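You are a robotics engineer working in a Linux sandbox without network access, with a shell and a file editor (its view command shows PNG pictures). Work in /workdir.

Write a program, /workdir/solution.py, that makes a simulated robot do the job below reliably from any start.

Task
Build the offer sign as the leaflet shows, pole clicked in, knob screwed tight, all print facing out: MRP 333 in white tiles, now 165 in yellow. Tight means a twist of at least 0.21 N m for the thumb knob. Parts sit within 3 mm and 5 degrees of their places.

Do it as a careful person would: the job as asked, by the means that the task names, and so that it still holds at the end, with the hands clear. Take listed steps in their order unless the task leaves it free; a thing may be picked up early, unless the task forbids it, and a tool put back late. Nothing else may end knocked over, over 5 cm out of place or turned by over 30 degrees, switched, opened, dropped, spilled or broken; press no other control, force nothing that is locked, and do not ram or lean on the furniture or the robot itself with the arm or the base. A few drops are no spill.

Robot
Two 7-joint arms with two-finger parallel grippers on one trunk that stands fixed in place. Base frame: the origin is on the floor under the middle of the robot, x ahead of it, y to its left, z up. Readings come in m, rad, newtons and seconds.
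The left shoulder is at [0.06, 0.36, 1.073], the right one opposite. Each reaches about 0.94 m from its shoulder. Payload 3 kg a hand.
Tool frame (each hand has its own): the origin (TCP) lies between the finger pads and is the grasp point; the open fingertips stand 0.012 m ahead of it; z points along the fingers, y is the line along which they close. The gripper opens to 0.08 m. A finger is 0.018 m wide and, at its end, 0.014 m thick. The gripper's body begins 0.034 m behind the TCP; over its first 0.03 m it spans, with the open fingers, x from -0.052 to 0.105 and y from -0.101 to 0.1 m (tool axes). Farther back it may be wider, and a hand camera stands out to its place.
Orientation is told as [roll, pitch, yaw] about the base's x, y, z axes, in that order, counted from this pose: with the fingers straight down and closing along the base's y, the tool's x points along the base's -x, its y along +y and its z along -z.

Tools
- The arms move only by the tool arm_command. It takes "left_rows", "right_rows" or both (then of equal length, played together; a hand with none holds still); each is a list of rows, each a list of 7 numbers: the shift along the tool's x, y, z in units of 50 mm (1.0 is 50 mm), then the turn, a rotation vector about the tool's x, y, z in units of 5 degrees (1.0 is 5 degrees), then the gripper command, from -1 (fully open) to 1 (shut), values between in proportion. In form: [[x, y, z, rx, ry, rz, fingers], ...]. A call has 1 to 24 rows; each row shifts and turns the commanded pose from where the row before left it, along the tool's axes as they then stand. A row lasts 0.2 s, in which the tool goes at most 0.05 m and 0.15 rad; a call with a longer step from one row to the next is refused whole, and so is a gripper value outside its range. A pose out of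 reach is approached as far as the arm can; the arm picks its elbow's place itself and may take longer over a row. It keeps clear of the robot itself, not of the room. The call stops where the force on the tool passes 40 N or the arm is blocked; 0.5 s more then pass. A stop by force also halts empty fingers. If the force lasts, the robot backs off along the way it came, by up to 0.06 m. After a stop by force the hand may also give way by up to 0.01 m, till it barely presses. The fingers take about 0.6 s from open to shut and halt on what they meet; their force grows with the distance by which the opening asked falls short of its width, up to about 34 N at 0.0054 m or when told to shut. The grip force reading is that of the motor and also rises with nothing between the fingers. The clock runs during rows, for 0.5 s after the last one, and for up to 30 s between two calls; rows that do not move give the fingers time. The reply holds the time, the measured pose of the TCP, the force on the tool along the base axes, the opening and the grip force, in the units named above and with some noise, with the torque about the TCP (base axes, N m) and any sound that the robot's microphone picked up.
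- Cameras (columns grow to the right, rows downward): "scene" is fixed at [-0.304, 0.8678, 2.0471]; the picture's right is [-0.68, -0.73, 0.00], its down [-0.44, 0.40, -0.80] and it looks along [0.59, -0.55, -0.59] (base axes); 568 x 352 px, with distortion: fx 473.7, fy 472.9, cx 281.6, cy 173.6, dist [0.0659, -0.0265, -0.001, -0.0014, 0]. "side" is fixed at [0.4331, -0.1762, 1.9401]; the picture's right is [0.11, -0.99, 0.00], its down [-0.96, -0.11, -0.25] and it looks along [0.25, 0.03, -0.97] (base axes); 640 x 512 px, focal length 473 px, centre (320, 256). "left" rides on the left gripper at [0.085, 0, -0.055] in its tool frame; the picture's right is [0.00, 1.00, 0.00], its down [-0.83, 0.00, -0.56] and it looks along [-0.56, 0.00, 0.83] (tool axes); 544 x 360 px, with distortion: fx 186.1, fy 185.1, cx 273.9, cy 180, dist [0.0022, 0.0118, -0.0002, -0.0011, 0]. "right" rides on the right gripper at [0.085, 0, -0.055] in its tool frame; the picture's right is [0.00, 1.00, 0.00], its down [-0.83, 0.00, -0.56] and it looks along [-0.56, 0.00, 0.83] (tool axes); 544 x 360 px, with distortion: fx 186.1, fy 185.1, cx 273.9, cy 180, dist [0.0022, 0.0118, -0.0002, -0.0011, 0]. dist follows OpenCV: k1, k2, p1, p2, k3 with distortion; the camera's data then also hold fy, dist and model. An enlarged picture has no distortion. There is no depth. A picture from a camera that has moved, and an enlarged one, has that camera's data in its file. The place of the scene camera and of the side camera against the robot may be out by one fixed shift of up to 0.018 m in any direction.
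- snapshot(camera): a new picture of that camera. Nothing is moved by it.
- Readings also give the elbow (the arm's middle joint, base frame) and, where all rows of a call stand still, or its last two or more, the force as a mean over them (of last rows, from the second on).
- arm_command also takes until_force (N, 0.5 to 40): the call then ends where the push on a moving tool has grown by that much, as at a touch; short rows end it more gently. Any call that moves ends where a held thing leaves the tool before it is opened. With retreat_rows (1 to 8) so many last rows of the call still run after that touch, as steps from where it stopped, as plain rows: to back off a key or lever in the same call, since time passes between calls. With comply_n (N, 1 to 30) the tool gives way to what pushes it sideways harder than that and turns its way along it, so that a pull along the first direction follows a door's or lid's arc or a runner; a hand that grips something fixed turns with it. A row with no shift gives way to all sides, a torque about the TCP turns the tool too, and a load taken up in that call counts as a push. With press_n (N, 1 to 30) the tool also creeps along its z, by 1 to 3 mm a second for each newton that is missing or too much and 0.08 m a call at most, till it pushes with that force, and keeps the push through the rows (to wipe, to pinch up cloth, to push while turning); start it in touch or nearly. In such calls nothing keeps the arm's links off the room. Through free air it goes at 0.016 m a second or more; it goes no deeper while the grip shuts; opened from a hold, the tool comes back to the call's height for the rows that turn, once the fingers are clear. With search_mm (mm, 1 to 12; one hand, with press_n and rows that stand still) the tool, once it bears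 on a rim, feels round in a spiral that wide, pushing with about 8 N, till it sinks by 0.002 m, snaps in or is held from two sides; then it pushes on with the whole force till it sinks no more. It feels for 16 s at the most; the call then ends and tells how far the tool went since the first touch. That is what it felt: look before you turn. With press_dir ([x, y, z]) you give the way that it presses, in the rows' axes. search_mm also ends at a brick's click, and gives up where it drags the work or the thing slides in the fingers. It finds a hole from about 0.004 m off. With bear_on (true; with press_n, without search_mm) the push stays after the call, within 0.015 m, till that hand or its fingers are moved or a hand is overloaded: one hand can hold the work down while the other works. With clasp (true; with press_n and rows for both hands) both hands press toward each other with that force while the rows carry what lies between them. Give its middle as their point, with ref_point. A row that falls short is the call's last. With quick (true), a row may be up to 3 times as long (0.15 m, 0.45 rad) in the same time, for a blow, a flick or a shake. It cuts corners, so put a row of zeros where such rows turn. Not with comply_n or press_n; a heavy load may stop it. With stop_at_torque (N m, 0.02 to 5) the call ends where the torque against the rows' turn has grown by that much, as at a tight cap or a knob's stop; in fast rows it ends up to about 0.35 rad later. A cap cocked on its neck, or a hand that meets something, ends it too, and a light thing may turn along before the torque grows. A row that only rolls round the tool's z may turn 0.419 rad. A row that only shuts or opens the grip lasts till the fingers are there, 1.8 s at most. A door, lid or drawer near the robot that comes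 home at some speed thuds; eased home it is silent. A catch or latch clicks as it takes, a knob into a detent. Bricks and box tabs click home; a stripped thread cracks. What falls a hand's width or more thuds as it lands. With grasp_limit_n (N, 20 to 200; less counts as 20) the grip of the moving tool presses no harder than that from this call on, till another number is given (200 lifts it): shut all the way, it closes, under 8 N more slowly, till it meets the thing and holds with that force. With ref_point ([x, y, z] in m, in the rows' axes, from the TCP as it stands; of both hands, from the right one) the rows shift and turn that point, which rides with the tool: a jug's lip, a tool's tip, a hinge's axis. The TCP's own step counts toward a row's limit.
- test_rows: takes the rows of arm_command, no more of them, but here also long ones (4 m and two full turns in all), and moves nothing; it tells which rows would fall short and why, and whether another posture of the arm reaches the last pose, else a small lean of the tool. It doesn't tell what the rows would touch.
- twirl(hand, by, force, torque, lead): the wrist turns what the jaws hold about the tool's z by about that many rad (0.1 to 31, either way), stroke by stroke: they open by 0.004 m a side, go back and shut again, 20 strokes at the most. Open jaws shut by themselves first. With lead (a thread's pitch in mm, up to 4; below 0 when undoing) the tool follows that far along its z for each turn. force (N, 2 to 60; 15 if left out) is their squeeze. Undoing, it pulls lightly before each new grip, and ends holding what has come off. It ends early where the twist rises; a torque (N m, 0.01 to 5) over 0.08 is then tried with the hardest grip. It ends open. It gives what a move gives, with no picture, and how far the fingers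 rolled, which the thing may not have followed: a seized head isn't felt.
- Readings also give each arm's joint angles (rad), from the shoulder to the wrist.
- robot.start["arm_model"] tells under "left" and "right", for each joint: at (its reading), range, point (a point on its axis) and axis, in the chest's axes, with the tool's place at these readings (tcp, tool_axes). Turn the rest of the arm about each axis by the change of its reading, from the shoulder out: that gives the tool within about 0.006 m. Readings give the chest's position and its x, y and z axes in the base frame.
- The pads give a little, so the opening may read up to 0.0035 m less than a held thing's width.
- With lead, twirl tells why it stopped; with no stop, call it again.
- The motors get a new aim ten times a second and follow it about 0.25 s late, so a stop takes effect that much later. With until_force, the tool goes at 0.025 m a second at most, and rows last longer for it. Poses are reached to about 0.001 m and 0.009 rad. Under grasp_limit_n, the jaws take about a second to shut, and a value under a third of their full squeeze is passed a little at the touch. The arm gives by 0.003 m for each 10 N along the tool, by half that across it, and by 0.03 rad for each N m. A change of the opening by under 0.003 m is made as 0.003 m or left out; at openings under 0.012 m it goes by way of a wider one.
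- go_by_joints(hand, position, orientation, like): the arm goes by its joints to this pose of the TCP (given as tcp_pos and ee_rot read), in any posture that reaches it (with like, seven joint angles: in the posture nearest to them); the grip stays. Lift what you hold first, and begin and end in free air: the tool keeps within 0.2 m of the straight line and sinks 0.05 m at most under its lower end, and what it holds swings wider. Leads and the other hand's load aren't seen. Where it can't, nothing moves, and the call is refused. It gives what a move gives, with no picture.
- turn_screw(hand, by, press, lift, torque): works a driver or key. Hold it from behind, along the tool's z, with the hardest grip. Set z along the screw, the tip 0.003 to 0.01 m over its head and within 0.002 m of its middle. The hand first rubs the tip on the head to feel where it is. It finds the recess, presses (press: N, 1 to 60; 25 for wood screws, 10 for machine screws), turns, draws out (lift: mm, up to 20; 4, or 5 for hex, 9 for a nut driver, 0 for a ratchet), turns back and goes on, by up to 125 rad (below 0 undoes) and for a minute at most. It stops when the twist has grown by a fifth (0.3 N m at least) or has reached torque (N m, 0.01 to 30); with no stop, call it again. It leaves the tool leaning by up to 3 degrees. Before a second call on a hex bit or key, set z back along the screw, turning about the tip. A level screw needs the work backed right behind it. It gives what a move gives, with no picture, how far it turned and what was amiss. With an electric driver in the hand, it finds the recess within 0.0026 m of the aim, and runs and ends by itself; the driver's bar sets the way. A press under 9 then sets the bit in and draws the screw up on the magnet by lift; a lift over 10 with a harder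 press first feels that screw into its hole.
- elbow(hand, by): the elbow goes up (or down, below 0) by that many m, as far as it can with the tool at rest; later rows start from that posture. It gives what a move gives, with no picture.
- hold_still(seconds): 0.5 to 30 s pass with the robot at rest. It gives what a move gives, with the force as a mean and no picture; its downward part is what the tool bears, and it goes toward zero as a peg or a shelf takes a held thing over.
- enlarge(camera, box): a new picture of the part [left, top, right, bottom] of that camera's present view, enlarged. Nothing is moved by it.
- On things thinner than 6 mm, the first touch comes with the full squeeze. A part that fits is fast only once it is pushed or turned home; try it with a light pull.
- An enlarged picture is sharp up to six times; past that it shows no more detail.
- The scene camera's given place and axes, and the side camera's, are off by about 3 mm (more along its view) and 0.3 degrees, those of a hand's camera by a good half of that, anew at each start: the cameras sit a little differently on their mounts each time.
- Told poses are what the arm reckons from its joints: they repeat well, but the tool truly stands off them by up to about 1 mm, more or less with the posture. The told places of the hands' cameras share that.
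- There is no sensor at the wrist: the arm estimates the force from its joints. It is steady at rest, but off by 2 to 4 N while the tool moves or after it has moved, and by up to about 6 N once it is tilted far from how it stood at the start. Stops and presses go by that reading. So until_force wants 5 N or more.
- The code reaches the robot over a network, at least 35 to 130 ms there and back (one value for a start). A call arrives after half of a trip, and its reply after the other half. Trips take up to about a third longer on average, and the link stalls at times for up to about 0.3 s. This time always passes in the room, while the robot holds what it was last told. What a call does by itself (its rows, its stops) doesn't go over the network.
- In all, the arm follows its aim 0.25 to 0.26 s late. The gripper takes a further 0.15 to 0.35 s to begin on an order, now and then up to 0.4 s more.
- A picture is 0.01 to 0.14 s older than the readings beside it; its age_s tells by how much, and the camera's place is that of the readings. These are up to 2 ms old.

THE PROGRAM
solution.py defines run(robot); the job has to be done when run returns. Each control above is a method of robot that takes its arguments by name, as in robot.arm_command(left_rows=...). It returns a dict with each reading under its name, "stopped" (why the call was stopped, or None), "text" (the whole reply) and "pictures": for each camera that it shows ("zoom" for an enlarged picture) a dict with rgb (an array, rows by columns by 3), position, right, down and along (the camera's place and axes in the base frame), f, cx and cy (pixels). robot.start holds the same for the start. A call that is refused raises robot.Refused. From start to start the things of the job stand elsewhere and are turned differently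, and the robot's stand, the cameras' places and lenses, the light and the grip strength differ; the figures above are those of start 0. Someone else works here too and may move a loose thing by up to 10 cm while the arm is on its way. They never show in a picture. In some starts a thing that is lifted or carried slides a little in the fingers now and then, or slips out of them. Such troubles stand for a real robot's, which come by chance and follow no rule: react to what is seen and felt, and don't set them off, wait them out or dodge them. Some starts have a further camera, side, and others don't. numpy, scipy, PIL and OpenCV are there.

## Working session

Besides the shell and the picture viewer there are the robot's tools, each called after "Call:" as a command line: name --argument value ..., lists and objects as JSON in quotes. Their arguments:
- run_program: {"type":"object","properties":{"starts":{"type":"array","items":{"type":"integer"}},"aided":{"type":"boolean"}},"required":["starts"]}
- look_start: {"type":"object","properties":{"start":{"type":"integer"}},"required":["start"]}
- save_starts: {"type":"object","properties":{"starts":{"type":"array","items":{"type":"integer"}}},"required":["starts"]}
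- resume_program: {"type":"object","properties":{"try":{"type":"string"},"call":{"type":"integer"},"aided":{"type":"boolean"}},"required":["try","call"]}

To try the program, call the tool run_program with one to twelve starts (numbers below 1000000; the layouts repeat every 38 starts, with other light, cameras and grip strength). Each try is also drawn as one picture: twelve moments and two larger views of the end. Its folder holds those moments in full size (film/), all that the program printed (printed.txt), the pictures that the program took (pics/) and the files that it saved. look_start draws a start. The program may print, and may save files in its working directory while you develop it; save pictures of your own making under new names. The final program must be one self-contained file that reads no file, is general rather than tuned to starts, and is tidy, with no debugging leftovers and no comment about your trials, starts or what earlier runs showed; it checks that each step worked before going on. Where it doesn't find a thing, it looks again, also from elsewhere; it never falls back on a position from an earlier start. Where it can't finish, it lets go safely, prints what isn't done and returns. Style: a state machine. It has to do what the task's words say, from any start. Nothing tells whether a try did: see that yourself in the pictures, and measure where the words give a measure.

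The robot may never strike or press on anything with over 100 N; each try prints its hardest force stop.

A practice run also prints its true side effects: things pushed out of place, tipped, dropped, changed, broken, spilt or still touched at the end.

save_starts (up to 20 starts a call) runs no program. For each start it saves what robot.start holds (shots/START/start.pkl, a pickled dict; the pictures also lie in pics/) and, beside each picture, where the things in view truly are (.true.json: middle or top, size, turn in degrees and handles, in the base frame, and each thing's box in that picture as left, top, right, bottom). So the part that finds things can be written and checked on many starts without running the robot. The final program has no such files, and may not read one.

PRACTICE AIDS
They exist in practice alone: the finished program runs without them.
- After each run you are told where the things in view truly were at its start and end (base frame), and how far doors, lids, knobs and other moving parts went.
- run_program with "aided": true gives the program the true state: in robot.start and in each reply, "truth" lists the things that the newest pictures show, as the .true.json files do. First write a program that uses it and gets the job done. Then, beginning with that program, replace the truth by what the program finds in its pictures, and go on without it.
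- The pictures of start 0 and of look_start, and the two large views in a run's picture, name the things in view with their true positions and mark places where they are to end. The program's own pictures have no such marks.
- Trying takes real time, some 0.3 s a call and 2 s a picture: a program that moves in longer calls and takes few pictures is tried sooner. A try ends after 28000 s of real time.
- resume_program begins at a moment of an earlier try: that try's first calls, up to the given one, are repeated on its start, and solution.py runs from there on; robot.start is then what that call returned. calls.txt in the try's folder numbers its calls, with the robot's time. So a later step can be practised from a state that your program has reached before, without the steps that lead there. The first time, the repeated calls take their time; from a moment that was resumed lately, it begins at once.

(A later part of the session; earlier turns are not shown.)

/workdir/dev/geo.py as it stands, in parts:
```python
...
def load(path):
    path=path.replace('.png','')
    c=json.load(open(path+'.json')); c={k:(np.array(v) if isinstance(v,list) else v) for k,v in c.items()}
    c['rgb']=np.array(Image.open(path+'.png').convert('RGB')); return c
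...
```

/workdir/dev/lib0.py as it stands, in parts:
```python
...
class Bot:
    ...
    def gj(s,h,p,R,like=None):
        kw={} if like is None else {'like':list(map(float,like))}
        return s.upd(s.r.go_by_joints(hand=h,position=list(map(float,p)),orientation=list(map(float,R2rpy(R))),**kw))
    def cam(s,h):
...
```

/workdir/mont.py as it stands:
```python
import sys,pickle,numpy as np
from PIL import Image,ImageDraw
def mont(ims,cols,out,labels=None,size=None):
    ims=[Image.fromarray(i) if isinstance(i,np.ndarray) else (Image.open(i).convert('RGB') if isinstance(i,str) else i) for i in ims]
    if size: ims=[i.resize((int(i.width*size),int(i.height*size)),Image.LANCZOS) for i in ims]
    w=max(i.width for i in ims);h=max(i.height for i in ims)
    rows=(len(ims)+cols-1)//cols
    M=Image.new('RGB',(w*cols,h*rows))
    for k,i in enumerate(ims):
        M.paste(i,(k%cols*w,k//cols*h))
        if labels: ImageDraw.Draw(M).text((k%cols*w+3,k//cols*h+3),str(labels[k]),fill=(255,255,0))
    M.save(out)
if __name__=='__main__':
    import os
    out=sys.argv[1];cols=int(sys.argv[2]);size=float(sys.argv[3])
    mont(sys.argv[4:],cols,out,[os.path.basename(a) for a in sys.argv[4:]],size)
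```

```bash
cd /workdir; mkdir -p src; cat > src/10_geometry.py <<'E'


# ---------------------------------------------------------------------------
# Geometry.  A pose is a 4x4 matrix.  Lengths are in m, but shapes are drawn in mm.
# ---------------------------------------------------------------------------

MM = 1e-3
DEG = math.pi / 180
EX, EY, EZ = np.eye(3)


def shift(x=0.0, y=0.0, z=0.0):
    pose = np.eye(4)
    pose[:3, 3] = x, y, z
    return pose


def turn(axis, angle=1.0):
    pose = np.eye(4)
    pose[:3, :3] = cv2.Rodrigues(np.asarray(axis, float) * angle)[0]
    return pose


def invert(pose):
    inverse = np.eye(4)
    inverse[:3, :3] = pose[:3, :3].T
    inverse[:3, 3] = -pose[:3, :3].T @ pose[:3, 3]
    return inverse


def carry(pose, points):
    return np.asarray(points, float) @ pose[:3, :3].T + pose[:3, 3]


def unit(vectors):
    vectors = np.asarray(vectors, float)
    return vectors / np.maximum(np.linalg.norm(vectors, axis=-1, keepdims=True), 1e-12)


def rotation_between(start, end):
    """Rotation vector, in base axes, that turns one pose into the other."""
    return Rotation.from_matrix(end[:3, :3] @ start[:3, :3].T).as_rotvec()


def angle_between(start, end):
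    return float(np.linalg.norm(rotation_between(start, end)))


def distance(start, end):
    return float(np.linalg.norm(start[:3, 3] - end[:3, 3]))


def nudged(pose, move=(0, 0, 0), rotation=(0, 0, 0)):
    """The pose moved along, and turned in place about, the base axes."""
    result = turn(rotation) @ pose
    result[:3, 3] = pose[:3, 3] + move
    return result


def raised(pose, height):
    return nudged(pose, (0, 0, height))


def between(start, end, share):
    return nudged(start, (end[:3, 3] - start[:3, 3]) * share, rotation_between(start, end) * share)


def standing(position, heading):
    """Pose of an upright part.  With heading 0 its print faces the robot."""
    return shift(*position) @ turn(EZ, heading - math.pi / 2)


def heading_of(pose):
    return math.atan2(pose[0, 0], -pose[1, 0])


def tilt_of(pose):
    return math.acos(min(1.0, max(-1.0, pose[2, 2])))


def wrapped(angle, period=2 * math.pi):
    return (angle + period / 2) % period - period / 2
E
cat > src/20_shape.py <<'E'


# ---------------------------------------------------------------------------
# Shapes: edges to be matched with pictures, coloured skin, and convex solids
# that hide things from a camera and stand in the way of a hand.
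# ---------------------------------------------------------------------------

class Solid:
    """A convex body given by its corners."""

    def __init__(self, corners):
        self.corners = np.asarray(corners, float)
        planes = np.unique(np.round(ConvexHull(self.corners).equations, 7), axis=0)
        self.normals, self.offsets = planes[:, :3], -planes[:, 3]

    def depth(self, points):
        """How far each point lies outside (a lower bound); below 0 inside."""
        return (points @ self.normals.T - self.offsets).max(axis=1)

    def hides(self, eye, points, shrink=0.35 * MM):
        """Which of the points have this body between them and the eye."""
        room = self.offsets - shrink - points @ self.normals.T
        rate = (eye - points) @ self.normals.T
        rate[np.abs(rate) < 1e-12] = 1e-12
        reach = room / rate
        enter = np.where(rate < 0, reach, 0.0).max(axis=1)
        leave = np.where(rate > 0, reach, 1.0).min(axis=1)
        return enter < leave


class Shape:
    """A part's model.  x points to its right, y to its back and z up; drawn in mm."""

    def __init__(self, spacing=3.0):
        self.spacing = spacing
        self.points, self.tangents, self.radii = np.zeros((0, 3)), np.zeros((0, 3)), np.zeros(0)
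        self.skin, self.solids = {}, []

    def _add_edge(self, points, tangents, radius=0.0):
        self.points = np.vstack([self.points, np.asarray(points) * MM])
        self.tangents = np.vstack([self.tangents, np.broadcast_to(tangents, np.shape(points))])
        self.radii = np.append(self.radii, np.full(len(points), radius * MM))

    def line(self, start, end, radius=0.0):
        """A straight edge; with a radius, the two outlines of a rod about it."""
        start, end = np.array(start, float), np.array(end, float)
        count = int(np.linalg.norm(end - start) / self.spacing + 0.987)
        points = start + np.outer((np.arange(count) + 0.5) / count, end - start)
        for side in ((radius, -radius) if radius else (0.0,)):
            self._add_edge(points, unit(end - start), side)

    def ring(self, centre, radius, axis=2, count=None):
        count = count or max(10, int(2 * math.pi * radius / self.spacing + 0.987))
        angles = (np.arange(count) + 0.5) * 2 * math.pi / count
        spokes = np.insert(np.c_[np.cos(angles), np.sin(angles)], axis, 0.0, axis=1)
        self._add_edge(np.array(centre) + radius * spokes, np.cross(np.eye(3)[axis], spokes))

    def rectangle(self, centre, half_x, half_y, corner=0.0):
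        """The straight sides of a level rectangle with rounded corners."""
        x, y, z = centre
        for side in (-1, 1):
            self.line((x - half_x + corner, y + side * half_y, z), (x + half_x - corner, y + side * half_y, z))
            self.line((x + side * half_x, y - half_y + corner, z), (x + side * half_x, y + half_y - corner, z))

    def prism(self, polygon, axis, low, high, edges=True):
        ends = [np.insert(np.array(polygon, float), axis, level, axis=1) for level in (low, high)]
        self.solids.append(Solid(np.vstack(ends) * MM))
        if edges:
            for index in range(len(polygon)):
                self.line(ends[0][index], ends[1][index])
                for end in ends:
                    self.line(end[index - 1], end[index])

    def box(self, xs, ys, zs, edges=True):
        corners = [(xs[0], ys[0]), (xs[1], ys[0]), (xs[1], ys[1]), (xs[0], ys[1])]
        self.prism(corners, 2, *zs, edges=edges)

    def cylinder(self, centre, radius, low, high, axis=2):
        angles = np.arange(24) * math.pi / 12
        self.prism(np.array(centre) + radius * np.c_[np.cos(angles), np.sin(angles)], axis, low, high, edges=False)
        ends = [np.insert(np.array(centre, float), axis, level) for level in (low, high)]
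        self.line(*ends, radius=radius)
        for end in ends:
            self.ring(end, radius, axis)

    def post(self, centre, half_x, half_y, corner, low, high):
        """An upright bar with rounded corners."""
        x, y = centre
        polygon = []
        for quarter, (side_x, side_y) in enumerate(((1, 1), (-1, 1), (-1, -1), (1, -1))):
            axis = (x + side_x * (half_x - corner), y + side_y * (half_y - corner))
            self.line((*axis, low), (*axis, high), radius=corner)
            for angle in (quarter + np.array([0, 0.5, 1])) * math.pi / 2:
                polygon.append((axis[0] + corner * math.cos(angle), axis[1] + corner * math.sin(angle)))
        self.prism(polygon, 2, low, high, edges=False)
        for level in (low, high):
            self.rectangle((x, y, level), half_x, half_y, corner * 0.7)

    def paint(self, colour, xs, ys, zs, counts=(5, 1, 5)):
        """Marks a patch of the surface as having a colour."""
        grid = np.meshgrid(*[np.linspace(*span, count) for span, count in zip((xs, ys, zs), counts)])
        points = np.stack(grid, axis=-1).reshape(-1, 3) * MM
        self.skin[colour] = np.vstack([self.skin.get(colour, np.zeros((0, 3))), points])

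    def add(self, other, pose):
        self.points = np.vstack([self.points, carry(pose, other.points)])
        self.tangents = np.vstack([self.tangents, other.tangents @ pose[:3, :3].T])
        self.radii = np.append(self.radii, other.radii)
        self.solids += [Solid(carry(pose, solid.corners)) for solid in other.solids]
        for colour, points in other.skin.items():
            self.skin[colour] = np.vstack([self.skin.get(colour, np.zeros((0, 3))), carry(pose, points)])
        return self

    @cached_property
    def corners(self):
        return np.vstack([solid.corners for solid in self.solids])

    @cached_property
    def middle(self):
        return (self.corners.min(axis=0) + self.corners.max(axis=0)) / 2

    @cached_property
    def size(self):
        """Radius of a ball about the middle that holds the shape."""
        return float(np.linalg.norm(self.corners - self.middle, axis=1).max())

    def hides(self, pose, eye, points):
        back = invert(pose)
        eye, points = carry(back, eye), carry(back, points)
        hidden = np.zeros(len(points), bool)
        for solid in self.solids:
            hidden |= solid.hides(eye, points)
        return hidden

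    def depth(self, pose, points):
        points = carry(invert(pose), points)
        return np.min([solid.depth(points) for solid in self.solids], axis=0)

    def outline(self, pose, eye):
        """Edge points and tangents in the base frame; those of rods depend on the eye."""
        points, tangents = carry(pose, self.points), self.tangents @ pose[:3, :3].T
        sight = eye - points
        sight -= tangents * np.sum(sight * tangents, axis=1, keepdims=True)
        sine = self.radii / np.maximum(np.linalg.norm(sight, axis=1), 0.02)
        spokes = np.cross(tangents, unit(sight)) * np.sqrt(1 - sine ** 2)[:, None] + unit(sight) * sine[:, None]
        return points + self.radii[:, None] * spokes, tangents
E
cat > src/40_vision.py <<'E'


# ---------------------------------------------------------------------------
# Vision: shapes are searched for in pictures and then fitted to their edges.
# ---------------------------------------------------------------------------

class View:
    """An undistorted picture, its camera's pose, and the (shape, pose) pairs in the way."""

    BINS = 8

    def __init__(self, rgb, camera, focal, centre, blockers=(), white=(1.0, 1.0, 1.0)):
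        self.rgb, self.camera, self.focal = rgb, camera, focal
        self.centre = np.array(centre, float) - 0.5
        self.eye, self.blockers, self.white = camera[:3, 3], list(blockers), np.array(white, np.float32)
        self._maps = {}

    def project(self, points):
        local = (points - self.eye) @ self.camera[:3, :3]
        depth = np.maximum(local[..., 2], 1e-3)
        return self.centre + self.focal * local[..., :2] / depth[..., None], depth

    def inside(self, pixels, border=3):
        height, width = self.rgb.shape[:2]
        return ((pixels > border) & (pixels < (width - 1 - border, height - 1 - border))).all(axis=-1)

    def sees(self, points, blockers=()):
        seen = self.inside(self.project(points)[0])
        for shape, pose in [*blockers, *self.blockers]:
            if seen.any():
                seen[seen] = ~shape.hides(pose, self.eye, points[seen])
        return seen

    def edge_normals(self, points, tangents):
        """Unit normals of edges in the picture, and how little the edges are foreshortened."""
        pixels, depth = self.project(points)
        along = (self.project(points + 1e-4 * tangents)[0] - pixels) * (depth / self.focal / 1e-4)[:, None]
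        return unit(along[:, ::-1] * (1, -1)), np.minimum(np.linalg.norm(along, axis=1), 1.0)

    @staticmethod
    def sample(image, pixels):
        flat = np.clip(pixels, -9, 9999).astype(np.float32).reshape(-1, pixels.shape[-2], 2)
        values = cv2.remap(image, flat, None, cv2.INTER_LINEAR, borderValue=0)
        return values.reshape(pixels.shape[:-1] + image.shape[2:])

    @cached_property
    def gradients(self):
        """Gradients of the colour planes along x and y, in units of the picture's grain."""
        smooth = cv2.GaussianBlur(np.sqrt(self.rgb.astype(np.float32) + 4), (0, 0), 0.9)
        pair = [cv2.Scharr(smooth, -1, 1, 0), cv2.Scharr(smooth, -1, 0, 1)]
        grain = max(float(np.percentile(np.linalg.norm(pair[0], axis=2), 40)), 0.3)
        return [part / grain for part in pair]

    def edge_map(self, tolerance):
        """For each edge direction: how well an edge within so many pixels shows."""
        tolerance = max(1, int(round(tolerance)))
        if tolerance not in self._maps:
            grad_x, grad_y = self.gradients
            angles = np.arange(self.BINS) * math.pi / self.BINS
            across = [np.linalg.norm(grad_x * math.cos(a) + grad_y * math.sin(a), axis=2) for a in angles]
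            disc = cv2.getStructuringElement(cv2.MORPH_ELLIPSE, (tolerance // 2 * 2 + 1,) * 2)
            layers = []
            for index, angle in enumerate(angles):
                layer = np.maximum(across[index] - across[index - self.BINS // 2], 0)
                layer = cv2.filter2D(layer, -1, streak(angle + math.pi / 2, 4))
                layer = cv2.dilate(layer ** 2 / (layer ** 2 + 4), disc)
                layers.append(cv2.GaussianBlur(layer, (0, 0), 0.4 * tolerance + 0.3))
            layers = np.array(layers)
            self._maps[tolerance] = layers - 0.8 * layers.mean(axis=0)
        return self._maps[tolerance]

    def colour_map(self, colour):
        if colour not in self._maps:
            self._maps[colour] = colour_likeness(cv2.GaussianBlur(self.rgb, (0, 0), 1.3) / self.white, colour)
        return self._maps[colour]

    def edge_offsets(self, pixels, normals, reach):
        """Edges found across each model point: their offsets in pixels and their strengths."""
        steps = np.arange(-reach - 1, reach + 2)
        tangents = normals[:, ::-1] * (1, -1)
        spots = pixels[:, None] + steps[None, :, None] * normals[:, None]
        grad_x, grad_y = (sum(self.sample(part, spots + k * tangents[:, None]) for k in (-3, -1.5, 0, 1.5, 3)) / 5
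                          for part in self.gradients)
        across = np.linalg.norm(grad_x * normals[:, :1, None] + grad_y * normals[:, 1:, None], axis=2)
        along = np.linalg.norm(grad_x * tangents[:, :1, None] + grad_y * tangents[:, 1:, None], axis=2)
        before, here, after = across[:, :-2], across[:, 1:-1], across[:, 2:]
        peaks = (here > before) & (here >= after) & (here > 1.5) & (here > 2 * along[:, 1:-1])
        offsets = steps[1:-1] + 0.5 * (after - before) / np.maximum(2 * here - before - after, 1e-6)
        return np.where(peaks, offsets, 0.0), np.where(peaks, (here - 1) / (here + 2.5), 0.0)


def streak(angle, half):
    """A filter that averages along a direction."""
    x, y = np.meshgrid(*[np.arange(-half, half + 1.0)] * 2)
    along, across = x * math.cos(angle) + y * math.sin(angle), y * math.cos(angle) - x * math.sin(angle)
    kernel = np.exp(-across ** 2 / 0.6 - along ** 2 / half ** 2)
    return (kernel / kernel.sum()).astype(np.float32)


def ramp(values, low, high):
    return np.clip((values - low) / (high - low), 0, 1).astype(np.float32)


def colour_likeness(image, colour):
    """From 0 to 1: how much each pixel has one of the parts' colours."""
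    red, green, blue = np.moveaxis(np.log(image.astype(np.float32) + 6), -1, 0)
    light = (red + green + blue) / 3
    plain = ramp(np.maximum(abs(red - green), abs(blue - green)), 0.30, 0.18)
    if colour == "yellow":
        return ramp(np.minimum(red, green) - blue, 0.35, 0.6) * ramp(red - green, 0.45, 0.3) * ramp(red, 4.0, 4.4)
    if colour == "red":
        return ramp(red - np.maximum(green, blue), 0.3, 0.55)
    if colour == "purple":
        return ramp(blue - green, 0.28, 0.45) * ramp(red - green, 0.02, 0.12)
    if colour == "green":
        return ramp(green - red, 0.14, 0.24) * ramp(blue - green, 0.13, 0.06) * ramp(blue - green, -0.25, -0.15)
    if colour == "light":
        return plain * ramp(light, 4.35, 4.6)
    return ramp(light, 4.3, 4.05) * ramp(blue - red, 0.22, 0.12) * ramp(green - red, 0.16, 0.1)


Match = namedtuple("Match", "pose score")


def search(shape, guesses, views, span, step, others=(), keep=4):
    """Tries each guess at all level shifts up to span; gives the best distinct matches."""
    ticks = np.arange(-round(span / step), round(span / step) + 1) * step
    shifts = np.stack([*np.meshgrid(ticks, ticks), np.zeros((len(ticks),) * 2)], axis=-1).reshape(-1, 3)
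    matches = []
    for guess in guesses:
        sums, weights = np.zeros((2, len(shifts))), np.full((2, len(shifts)), 1e-6)
        blockers = [(shape, guess), *others]
        for view in views:
            depth = view.project(carry(guess, shape.middle))[1]
            if not view.inside(view.project(carry(guess, shape.middle))[0], -view.focal * shape.size / depth):
                continue
            points, tangents = shape.outline(guess, view.eye)
            chosen = thinned(np.flatnonzero(view.sees(points, blockers)), 160)
            if len(chosen):
                normals, weight = view.edge_normals(points[chosen], tangents[chosen])
                bins = np.round(np.arctan2(normals[:, 1], normals[:, 0]) / math.pi * View.BINS).astype(int) % View.BINS
                column, row, inside = _lookup(view, points[chosen], shifts)
                edges = view.edge_map(min(step * view.focal / depth, 12))
                sums[0] += (edges[bins, row, column] * inside) @ weight
                weights[0] += weight.sum()
            for colour, skin in shape.skin.items():
                skin = carry(guess, skin)
                skin = skin[thinned(np.flatnonzero(view.sees(skin, blockers)), 40)]
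                if len(skin):
                    column, row, inside = _lookup(view, skin, shifts)
                    sums[1] += (view.colour_map(colour)[row, column] * inside).sum(axis=1)
                    weights[1] += len(skin)
        edge_score, colour_score = sums / np.maximum(weights, [[20], [3]])
        scores = edge_score * (0.3 + 0.7 * colour_score if shape.skin else 1.0)
        best = int(np.argmax(scores))
        matches.append(Match(nudged(guess, shifts[best]), float(scores[best])))
    distinct = []
    for match in sorted(matches, key=lambda m: -m.score):
        if all(distance(match.pose, m.pose) > 3 * step or angle_between(match.pose, m.pose) > 12 * DEG
               for m in distinct):
            distinct.append(match)
            if len(distinct) == keep:
                break
    return distinct


def thinned(indices, most):
    return indices if len(indices) <= most else indices[np.linspace(0, len(indices) - 1, most).astype(int)]


def _lookup(view, points, shifts):
    pixels = np.rint(view.project(points[None] + shifts[:, None])[0])
    inside = view.inside(pixels, 0)
    pixels = np.where(inside[..., None], pixels, 0).astype(int)
    return pixels[..., 0], pixels[..., 1], inside


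class EdgeSet:
    """The edges that pictures show near a shape at a pose, and how a small move would meet them."""

    def __init__(self, shape, pose, views, reach, others=(), pivot=None):
        self.pivot = carry(pose, shape.middle) if pivot is None else pivot
        rows = [self._gather(shape, pose, view, reach, others) for view in views]
        rows = [row for row in rows if row]
        self.count = sum(len(row[0]) for row in rows)
        if rows:
            self.rates, self.offsets, self.strengths, self.weights, self.pixel = (
                np.concatenate(column) for column in zip(*rows))

    def _gather(self, shape, pose, view, reach, others):
        points, tangents = shape.outline(pose, view.eye)
        seen = view.sees(points, [(shape, pose), *others])
        if not seen.any():
            return None
        points, tangents = points[seen], tangents[seen]
        pixels, depth = view.project(points)
        normals, weights = view.edge_normals(points, tangents)
        pixel = depth / view.focal
        rates = np.stack([np.sum((view.project(points + 1e-5 * axis)[0] - pixels) * normals, axis=1)
                          for axis in np.eye(3)], axis=1) * pixel[:, None] / 1e-5
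        offsets, strengths = view.edge_offsets(pixels, normals, int(np.clip(reach / np.median(pixel), 3, 45)))
        strongest = np.argsort(-strengths, axis=1)[:, :7]
        offsets, strengths = (np.take_along_axis(table, strongest, axis=1) for table in (offsets, strengths))
        rates = np.hstack([rates, np.cross(points - self.pivot, rates)])
        return rates, offsets * pixel[:, None], strengths, weights, pixel

    def likeness(self, moves, blur):
        """For each move and model point, how near and strong its edges are."""
        misses = self.offsets[None] - (moves @ self.rates.T)[:, :, None]
        spread = blur ** 2 + (0.6 * self.pixel[:, None]) ** 2
        return self.strengths * np.exp(-misses ** 2 / (2 * spread)), misses

    def score(self, moves, blur):
        return self.likeness(moves, blur)[0].max(axis=2) @ self.weights / self.weights.sum()

    def settle(self, move, freedom, blurs, drift):
        """Least squares on the nearest edges.  A move is freedom @ (numbers of about 1)."""
        for blur in blurs:
            likeness, misses = (table[0] for table in self.likeness((freedom @ move)[None], blur))
            best = likeness.argmax(axis=1)[:, None]
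            miss = np.take_along_axis(misses, best, axis=1)[:, 0]
            weight = np.take_along_axis(likeness, best, axis=1)[:, 0] * self.weights
            weight = weight / (4 * (max(blur / 2, 0.25 * MM) ** 2 + (0.6 * self.pixel) ** 2))
            rates = self.rates @ freedom
            normal = rates.T @ (rates * weight[:, None]) + np.eye(len(move))
            move = move + np.linalg.solve(normal, rates.T @ (weight * miss) - move - drift)
        return move


def freedoms(axes=np.eye(4), move=(0, 0, 0), rotation=(0, 0, 0)):
    """The moves that a fit may make: so many mm along, and degrees about, the given axes."""
    table = np.zeros((6, 6))
    table[:3, :3] = axes[:3, :3] * np.array(move) * MM
    table[3:, 3:] = axes[:3, :3] * np.array(rotation) * DEG
    return table[:, np.abs(table).sum(axis=0) > 0]


def fit(shape, pose, views, freedom, others=(), pivot=None, tries=10):
    """Fits a pose to the pictures' edges.  The score is the share of the edges that are found."""
    pivot = shape.middle if pivot is None else invert(pose)[:3] @ np.append(pivot, 1)
    reach = np.abs(freedom[:3]).sum(axis=1).max() + shape.size * np.abs(freedom[3:]).sum(axis=1).max()
    drift = np.zeros(freedom.shape[1])
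    for stage, reach in enumerate((float(np.clip(reach, 2 * MM, 12 * MM)), 2 * MM, 1.2 * MM)):
        edges = EdgeSet(shape, pose, views, reach, others, carry(pose, pivot))
        if edges.count < 8:
            return Match(pose, 0.0)
        if stage == 0:
            starts = np.random.default_rng(0).uniform(-1, 1, (300, len(drift)))
            starts[0] = 0
            ranking = np.concatenate([edges.score(chunk @ freedom.T, reach / 6) for chunk in np.split(starts, 6)])
            blurs = np.geomspace(max(reach / 5, 0.6 * MM), 0.3 * MM, 7)
            moves = np.array([edges.settle(starts[index], freedom, blurs, drift)
                              for index in (0, *np.argsort(-ranking)[:tries])])
            move = moves[np.argmax(edges.score(moves @ freedom.T, 0.35 * MM) - 0.004 * (moves ** 2).sum(axis=1))]
        else:
            move = edges.settle(0 * drift, freedom, np.array([0.7, 0.5, 0.4, 0.3]) * MM, drift)
        drift += move
        step = freedom @ move
        pose = shift(*(edges.pivot + step[:3])) @ turn(step[3:]) @ shift(*-edges.pivot) @ pose
    return Match(pose, float(edges.score(step[None], 0.45 * MM)[0]))
E
cat > src/00_head.py <<'E'
"""Builds the offer sign as its leaflet shows."""

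import math
from collections import namedtuple
from functools import cached_property, lru_cache

import cv2
import numpy as np
from scipy.spatial import ConvexHull
from scipy.spatial.transform import Rotation
E
cat > dev/core.py <<'E'
# loads the src modules into one namespace for offline work
import glob,json,pickle,os
from PIL import Image,ImageDraw
for _f in sorted(glob.glob('/workdir/src/*.py')):
    exec(compile(open(_f).read(),_f,'exec'),globals())
np.set_printoptions(precision=2,suppress=True,linewidth=160)
def cam_of(c):
    T=np.eye(4); T[:3,:3]=Rotation.from_matrix(np.array([c['right'],c['down'],c['along']]).T).as_matrix(); T[:3,3]=c['position']; return T
def loadv(path,C=np.eye(4),**kw):
    path=path.replace('.png','');c=json.load(open(path+'.json'))
    return View(np.array(Image.open(path+'.png').convert('RGB')),cam_of(c)@C,c['f'],(c['cx'],c['cy']),**kw)
def overlay(view,items,k=2,gain=1.0):
    im=cv2.resize(np.clip(view.rgb*float(gain),0,255).astype(np.uint8),None,fx=k,fy=k,interpolation=cv2.INTER_CUBIC)
    for shape,pose in items:
        p,t=shape.outline(pose,view.eye); s=view.sees(p,items)
        for u in view.project(p[s])[0]:
            cv2.circle(im,tuple(int(round(((x+0.5)*k-0.5)*16)) for x in u),int(8*k),(255,60,255),-1,cv2.LINE_AA,4)
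    return im
E
cat > dev/fitmodels.py <<'E'
import sys; sys.path.insert(0,'dev'); sys.path.insert(0,'.')
from core import *
from mont import mont
def bundle(build,par,free,groups,iters=10,blurs=(1.5,1.2,1,.8,.6,.5,.4,.35,.3,.3),camsig=(2e-3,0.2*DEG)):
    """groups: list of dict(views=[paths], pose=T, cam=key, dof=freedom matrix, args=())"""
    cams={g['cam']:np.eye(4) for g in groups}; ck=list(cams); camtot={k:np.zeros(6) for k in ck}
    for g in groups: g['V']=[loadv(p) for p in g['views']]; g['C0']=[v.camera.copy() for v in g['V']]
    par=dict(par); par0=dict(par)
    for it in range(iters):
        blur=blurs[min(it,len(blurs)-1)]*MM
        n=len(free)+6*len(ck)+sum(g['dof'].shape[1] for g in groups)
        H=np.zeros((n,n)); b=np.zeros(n); off=len(free)+6*len(ck); tot=[]
        cache={}
        for g in groups:
            a=g.get('args',())
            if a not in cache: cache[a]=(build(par,*a),[build({**par,k:par[k]+1e-4},*a) for k in free])
            S,dS=cache[a]; m=g['dof'].shape[1]; ci=len(free)+6*ck.index(g['cam'])
            for v,C0 in zip(g['V'],g['C0']):
                v.camera=C0@cams[g['cam']]; v.eye=v.camera[:3,3]
                P,Tn=S.outline(g['pose'],v.eye); seen=v.sees(P,[(S,g['pose'])])
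                if seen.sum()<3: continue
                E=EdgeSet(S,g['pose'],[v],3*blur+0.5*MM)
                L,mis=(t[0] for t in E.likeness(np.zeros((1,6)),blur)); k=L.argmax(1)[:,None]
                r=np.take_along_axis(mis,k,1)[:,0]; w=np.take_along_axis(L,k,1)[:,0]*E.weights/(3*((0.2*MM)**2+(0.6*E.pixel)**2))
                J=np.zeros((len(r),n))
                for i,d in enumerate(dS): J[:,i]=np.sum((d.outline(g['pose'],v.eye)[0][seen]-P[seen])*E.rates[:,:3],1)/1e-4
                J[:,off:off+m]=E.rates@g['dof']
                Rc=v.camera[:3,:3]
                J[:,ci:ci+3]=-E.rates[:,:3]@Rc; J[:,ci+3:ci+6]=-np.cross(P[seen]-v.eye,E.rates[:,:3])@Rc
                H+=J.T@(J*w[:,None]); b+=J.T@(w*r); tot.append(E.score(np.zeros((1,6)),.45*MM)[0])
            g['sl']=slice(off,off+m); off+=m
        pr=np.ones(n); pr[:len(free)]=1/2.0**2; pr[len(free):len(free)+6*len(ck)]=np.tile([1/camsig[0]**2]*3+[1/camsig[1]**2]*3,len(ck))
        for i,k in enumerate(free): b[i]-=pr[i]*(par[k]-par0[k])
        for j,k in enumerate(ck): s=slice(len(free)+6*j,len(free)+6*j+6); b[s]-=pr[s]*camtot[k]
        Cov=np.linalg.inv(H+np.diag(pr)); x=Cov@b
        for i,k in enumerate(free): par[k]+=x[i]
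        for j,k in enumerate(ck):
            d=x[len(free)+6*j:][:6]; cams[k]=cams[k]@shift(*d[:3])@turn(d[3:]); camtot[k]+=d
        for g in groups:
            S=cache[g.get('args',())][0]; st=g['dof']@x[g['sl']]; pv=carry(g['pose'],S.middle)
            g['pose']=shift(*(pv+st[:3]))@turn(st[3:])@shift(*-pv)@g['pose']
    print('scores',np.array(tot))
    print({k:(round(float(par[k]),2),round(float(np.sqrt(Cov[i,i])),2)) for i,k in enumerate(free)})
    for k in ck: print('cam',k,camtot[k][:3]/MM,camtot[k][3:]/DEG)
    for g in groups: print('pose',g['pose'][:3,3]/MM,round(heading_of(g['pose'])/DEG,2),round(tilt_of(g['pose'])/DEG,2))
    return par
def P(run,*ns): return [glob.glob(f'/workdir/runs/{run}*/pics/{n:03d}_*.png')[0] for n in ns]
LEVEL=freedoms(move=(5,5,0.3),rotation=(0,0,3))
def frame(p):
    S=Shape(); W=107; Wi=W-p['wall']
    poly=[(p['yf'],0),(p['yb'],0),(p['yb'],p['zb']),(p['yt1'],p['z3']),(p['yt0'],p['z3']),(p['yf'],p['zf'])]
    S.prism(poly,0,-W,-Wi); S.prism(poly,0,Wi,W)
    for y0,y1,z0,z1 in [(p['yf'],p['r1']+p['t'],p['z1']-p['t'],p['z1']),(p['r1'],p['r1']+p['t'],p['z1'],p['z2']),(p['r1'],p['r2']+p['t'],p['z2']-p['t'],p['z2']),(p['r2'],p['r2']+p['t'],p['z2'],p['z3']),(p['r2'],p['yt1'],p['z3']-p['t'],p['z3'])]:
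        S.box((-Wi,Wi),(y0,y1),(z0,z1),edges=False)
    for y,z in [(p['yf'],p['z1']),(p['r1'],p['z1']),(p['r1'],p['z2']),(p['r2'],p['z2']),(p['r2'],p['z3']),(p['yt1'],p['z3']),(p['yt1'],p['z3']-p['t']),(p['r2']+p['t'],p['z2']-p['t']),(p['r1']+p['t'],p['z1']-p['t'])]:
        S.line((-Wi,y,z),(Wi,y,z))
    def slot(x,y,w,z0,z1):
        S.post((x,y),w/2+p['so'],2+p['so'],p['sc'],z0,z1); S.rectangle((x,y,z1),w/2+p['si'],2+p['si'],2)
    for k in(-1,0,1):
        slot(p['xy']+k*p['py'],p['Yy'],40,p['z1'],p['Zy']); slot(p['xw']+k*p['pw'],p['Yw'],30,p['z2'],p['Zw'])
    slot(p['xp'],p['Yt'],110,p['z3'],p['Zt']); slot(p['xd'],p['Yt'],p['wd'],p['z3'],p['Zt'])
    S.post((0,0),p['sl'],p['sl'],p['slc'],p['sl0'],p['cap']-p['t']); S.box((-p['sl'],p['sl']),(-p['sl'],p['sl']),(p['cap']-p['t'],p['cap'])); S.ring((0,0,p['cap']),p['hole'],count=12)
    return S
if __name__=='__main__':
    par=dict(wall=3,yf=-75,yb=11,zb=27,zf=20,yt0=-27.5,yt1=-15,z1=5,z2=68,z3=107,r1=-50.7,r2=-28,t=3,so=3.3,si=1.9,sc=3,xy=31,py=47.6,Yy=-69,Zy=20,xw=45,pw=38,Yw=-45,Zw=82,xp=-44,xd=68.5,wd=30,Yt=-20,Zt=121,sl=11.8,slc=3,sl0=70,cap=121,hole=4)
    G=[dict(views=P('005',4,5,6,9,10,11,15,16),pose=standing((0.8455,-0.354,0.884),0),cam='a',dof=LEVEL),
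       dict(views=P('006',5,6,9,10,12,13,20,21),pose=standing((0.617,-0.2325,0.884),math.pi),cam='b',dof=LEVEL),
       dict(views=P('010',3,32,38,41,44),pose=standing((0.696,-0.303,0.884),0),cam='c',dof=LEVEL)]
    for g in G:
        m=fit(frame(par),g['pose'],[loadv(p) for p in g['views']],LEVEL); g['pose']=m.pose; print(m.score)
    par=bundle(frame,par,list(par),G)
    S=frame(par)
    mont([overlay(G[a]['V'][b],[(S,G[a]['pose'])],gain=1.6) for a,b in [(0,3),(0,5),(1,2),(2,3)]],2,'v/a.png',size=0.8)
E
time python3 dev/fitmodels.py
```

```text
0.474919033306494
0.3600748323786484
0.36467484588599175
scores [0.58 0.69 0.46 0.77 0.74 0.56 0.52 0.62 0.54 0.65 0.49 0.48 0.52 0.5  0.37 0.42 0.56 0.48 0.48 0.48 0.47]
{'wall': (2.92, 0.04), 'yf': (-72.95, 0.08), 'yb': (11.69, 0.12), 'zb': (30.59, 0.45), 'zf': (15.92, 0.26), 'yt0': (-24.76, 0.12), 'yt1': (-12.36, 0.06), 'z1': (4.11, 0.13), 'z2': (65.16, 0.13), 'z3': (105.04, 0.12), 'r1': (-48.71, 0.06), 'r2': (-24.79, 0.06), 't': (3.27, 0.04), 'so': (2.56, 0.02), 'si': (2.42, 0.02), 'sc': (1.81, 0.12), 'xy': (29.63, 0.07), 'py': (47.94, 0.07), 'Yy': (-66.34, 0.07), 'Zy': (19.9, 0.13), 'xw': (43.36, 0.06), 'pw': (37.89, 0.06), 'Yw': (-42.74, 0.06), 'Zw': (79.72, 0.13), 'xp': (-43.34, 0.07), 'xd': (67.14, 0.1), 'wd': (29.84, 0.18), 'Yt': (-17.27, 0.05), 'Zt': (119.86, 0.13), 'sl': (12.0, 0.03), 'slc': (5.51, 0.27), 'sl0': (69.24, 0.21), 'cap': (118.97, 0.14), 'hole': (3.78, 0.08)}
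cam a [1.62 2.26 1.84] [ 0.58 -0.29  0.03]
cam b [0.17 0.54 1.18] [0.35 0.   0.  ]
cam c [ 1.52 -0.46  1.66] [-0.03 -0.37  0.42]
pose [ 844.3  -354.2   885.05] -0.08 0.0
pose [ 617.29 -232.38  884.24] -179.9 0.0
pose [ 694.11 -303.66  883.86] -0.23 0.0
real	0m18.777s
user	0m27.523s
sys	0m0.711s
```

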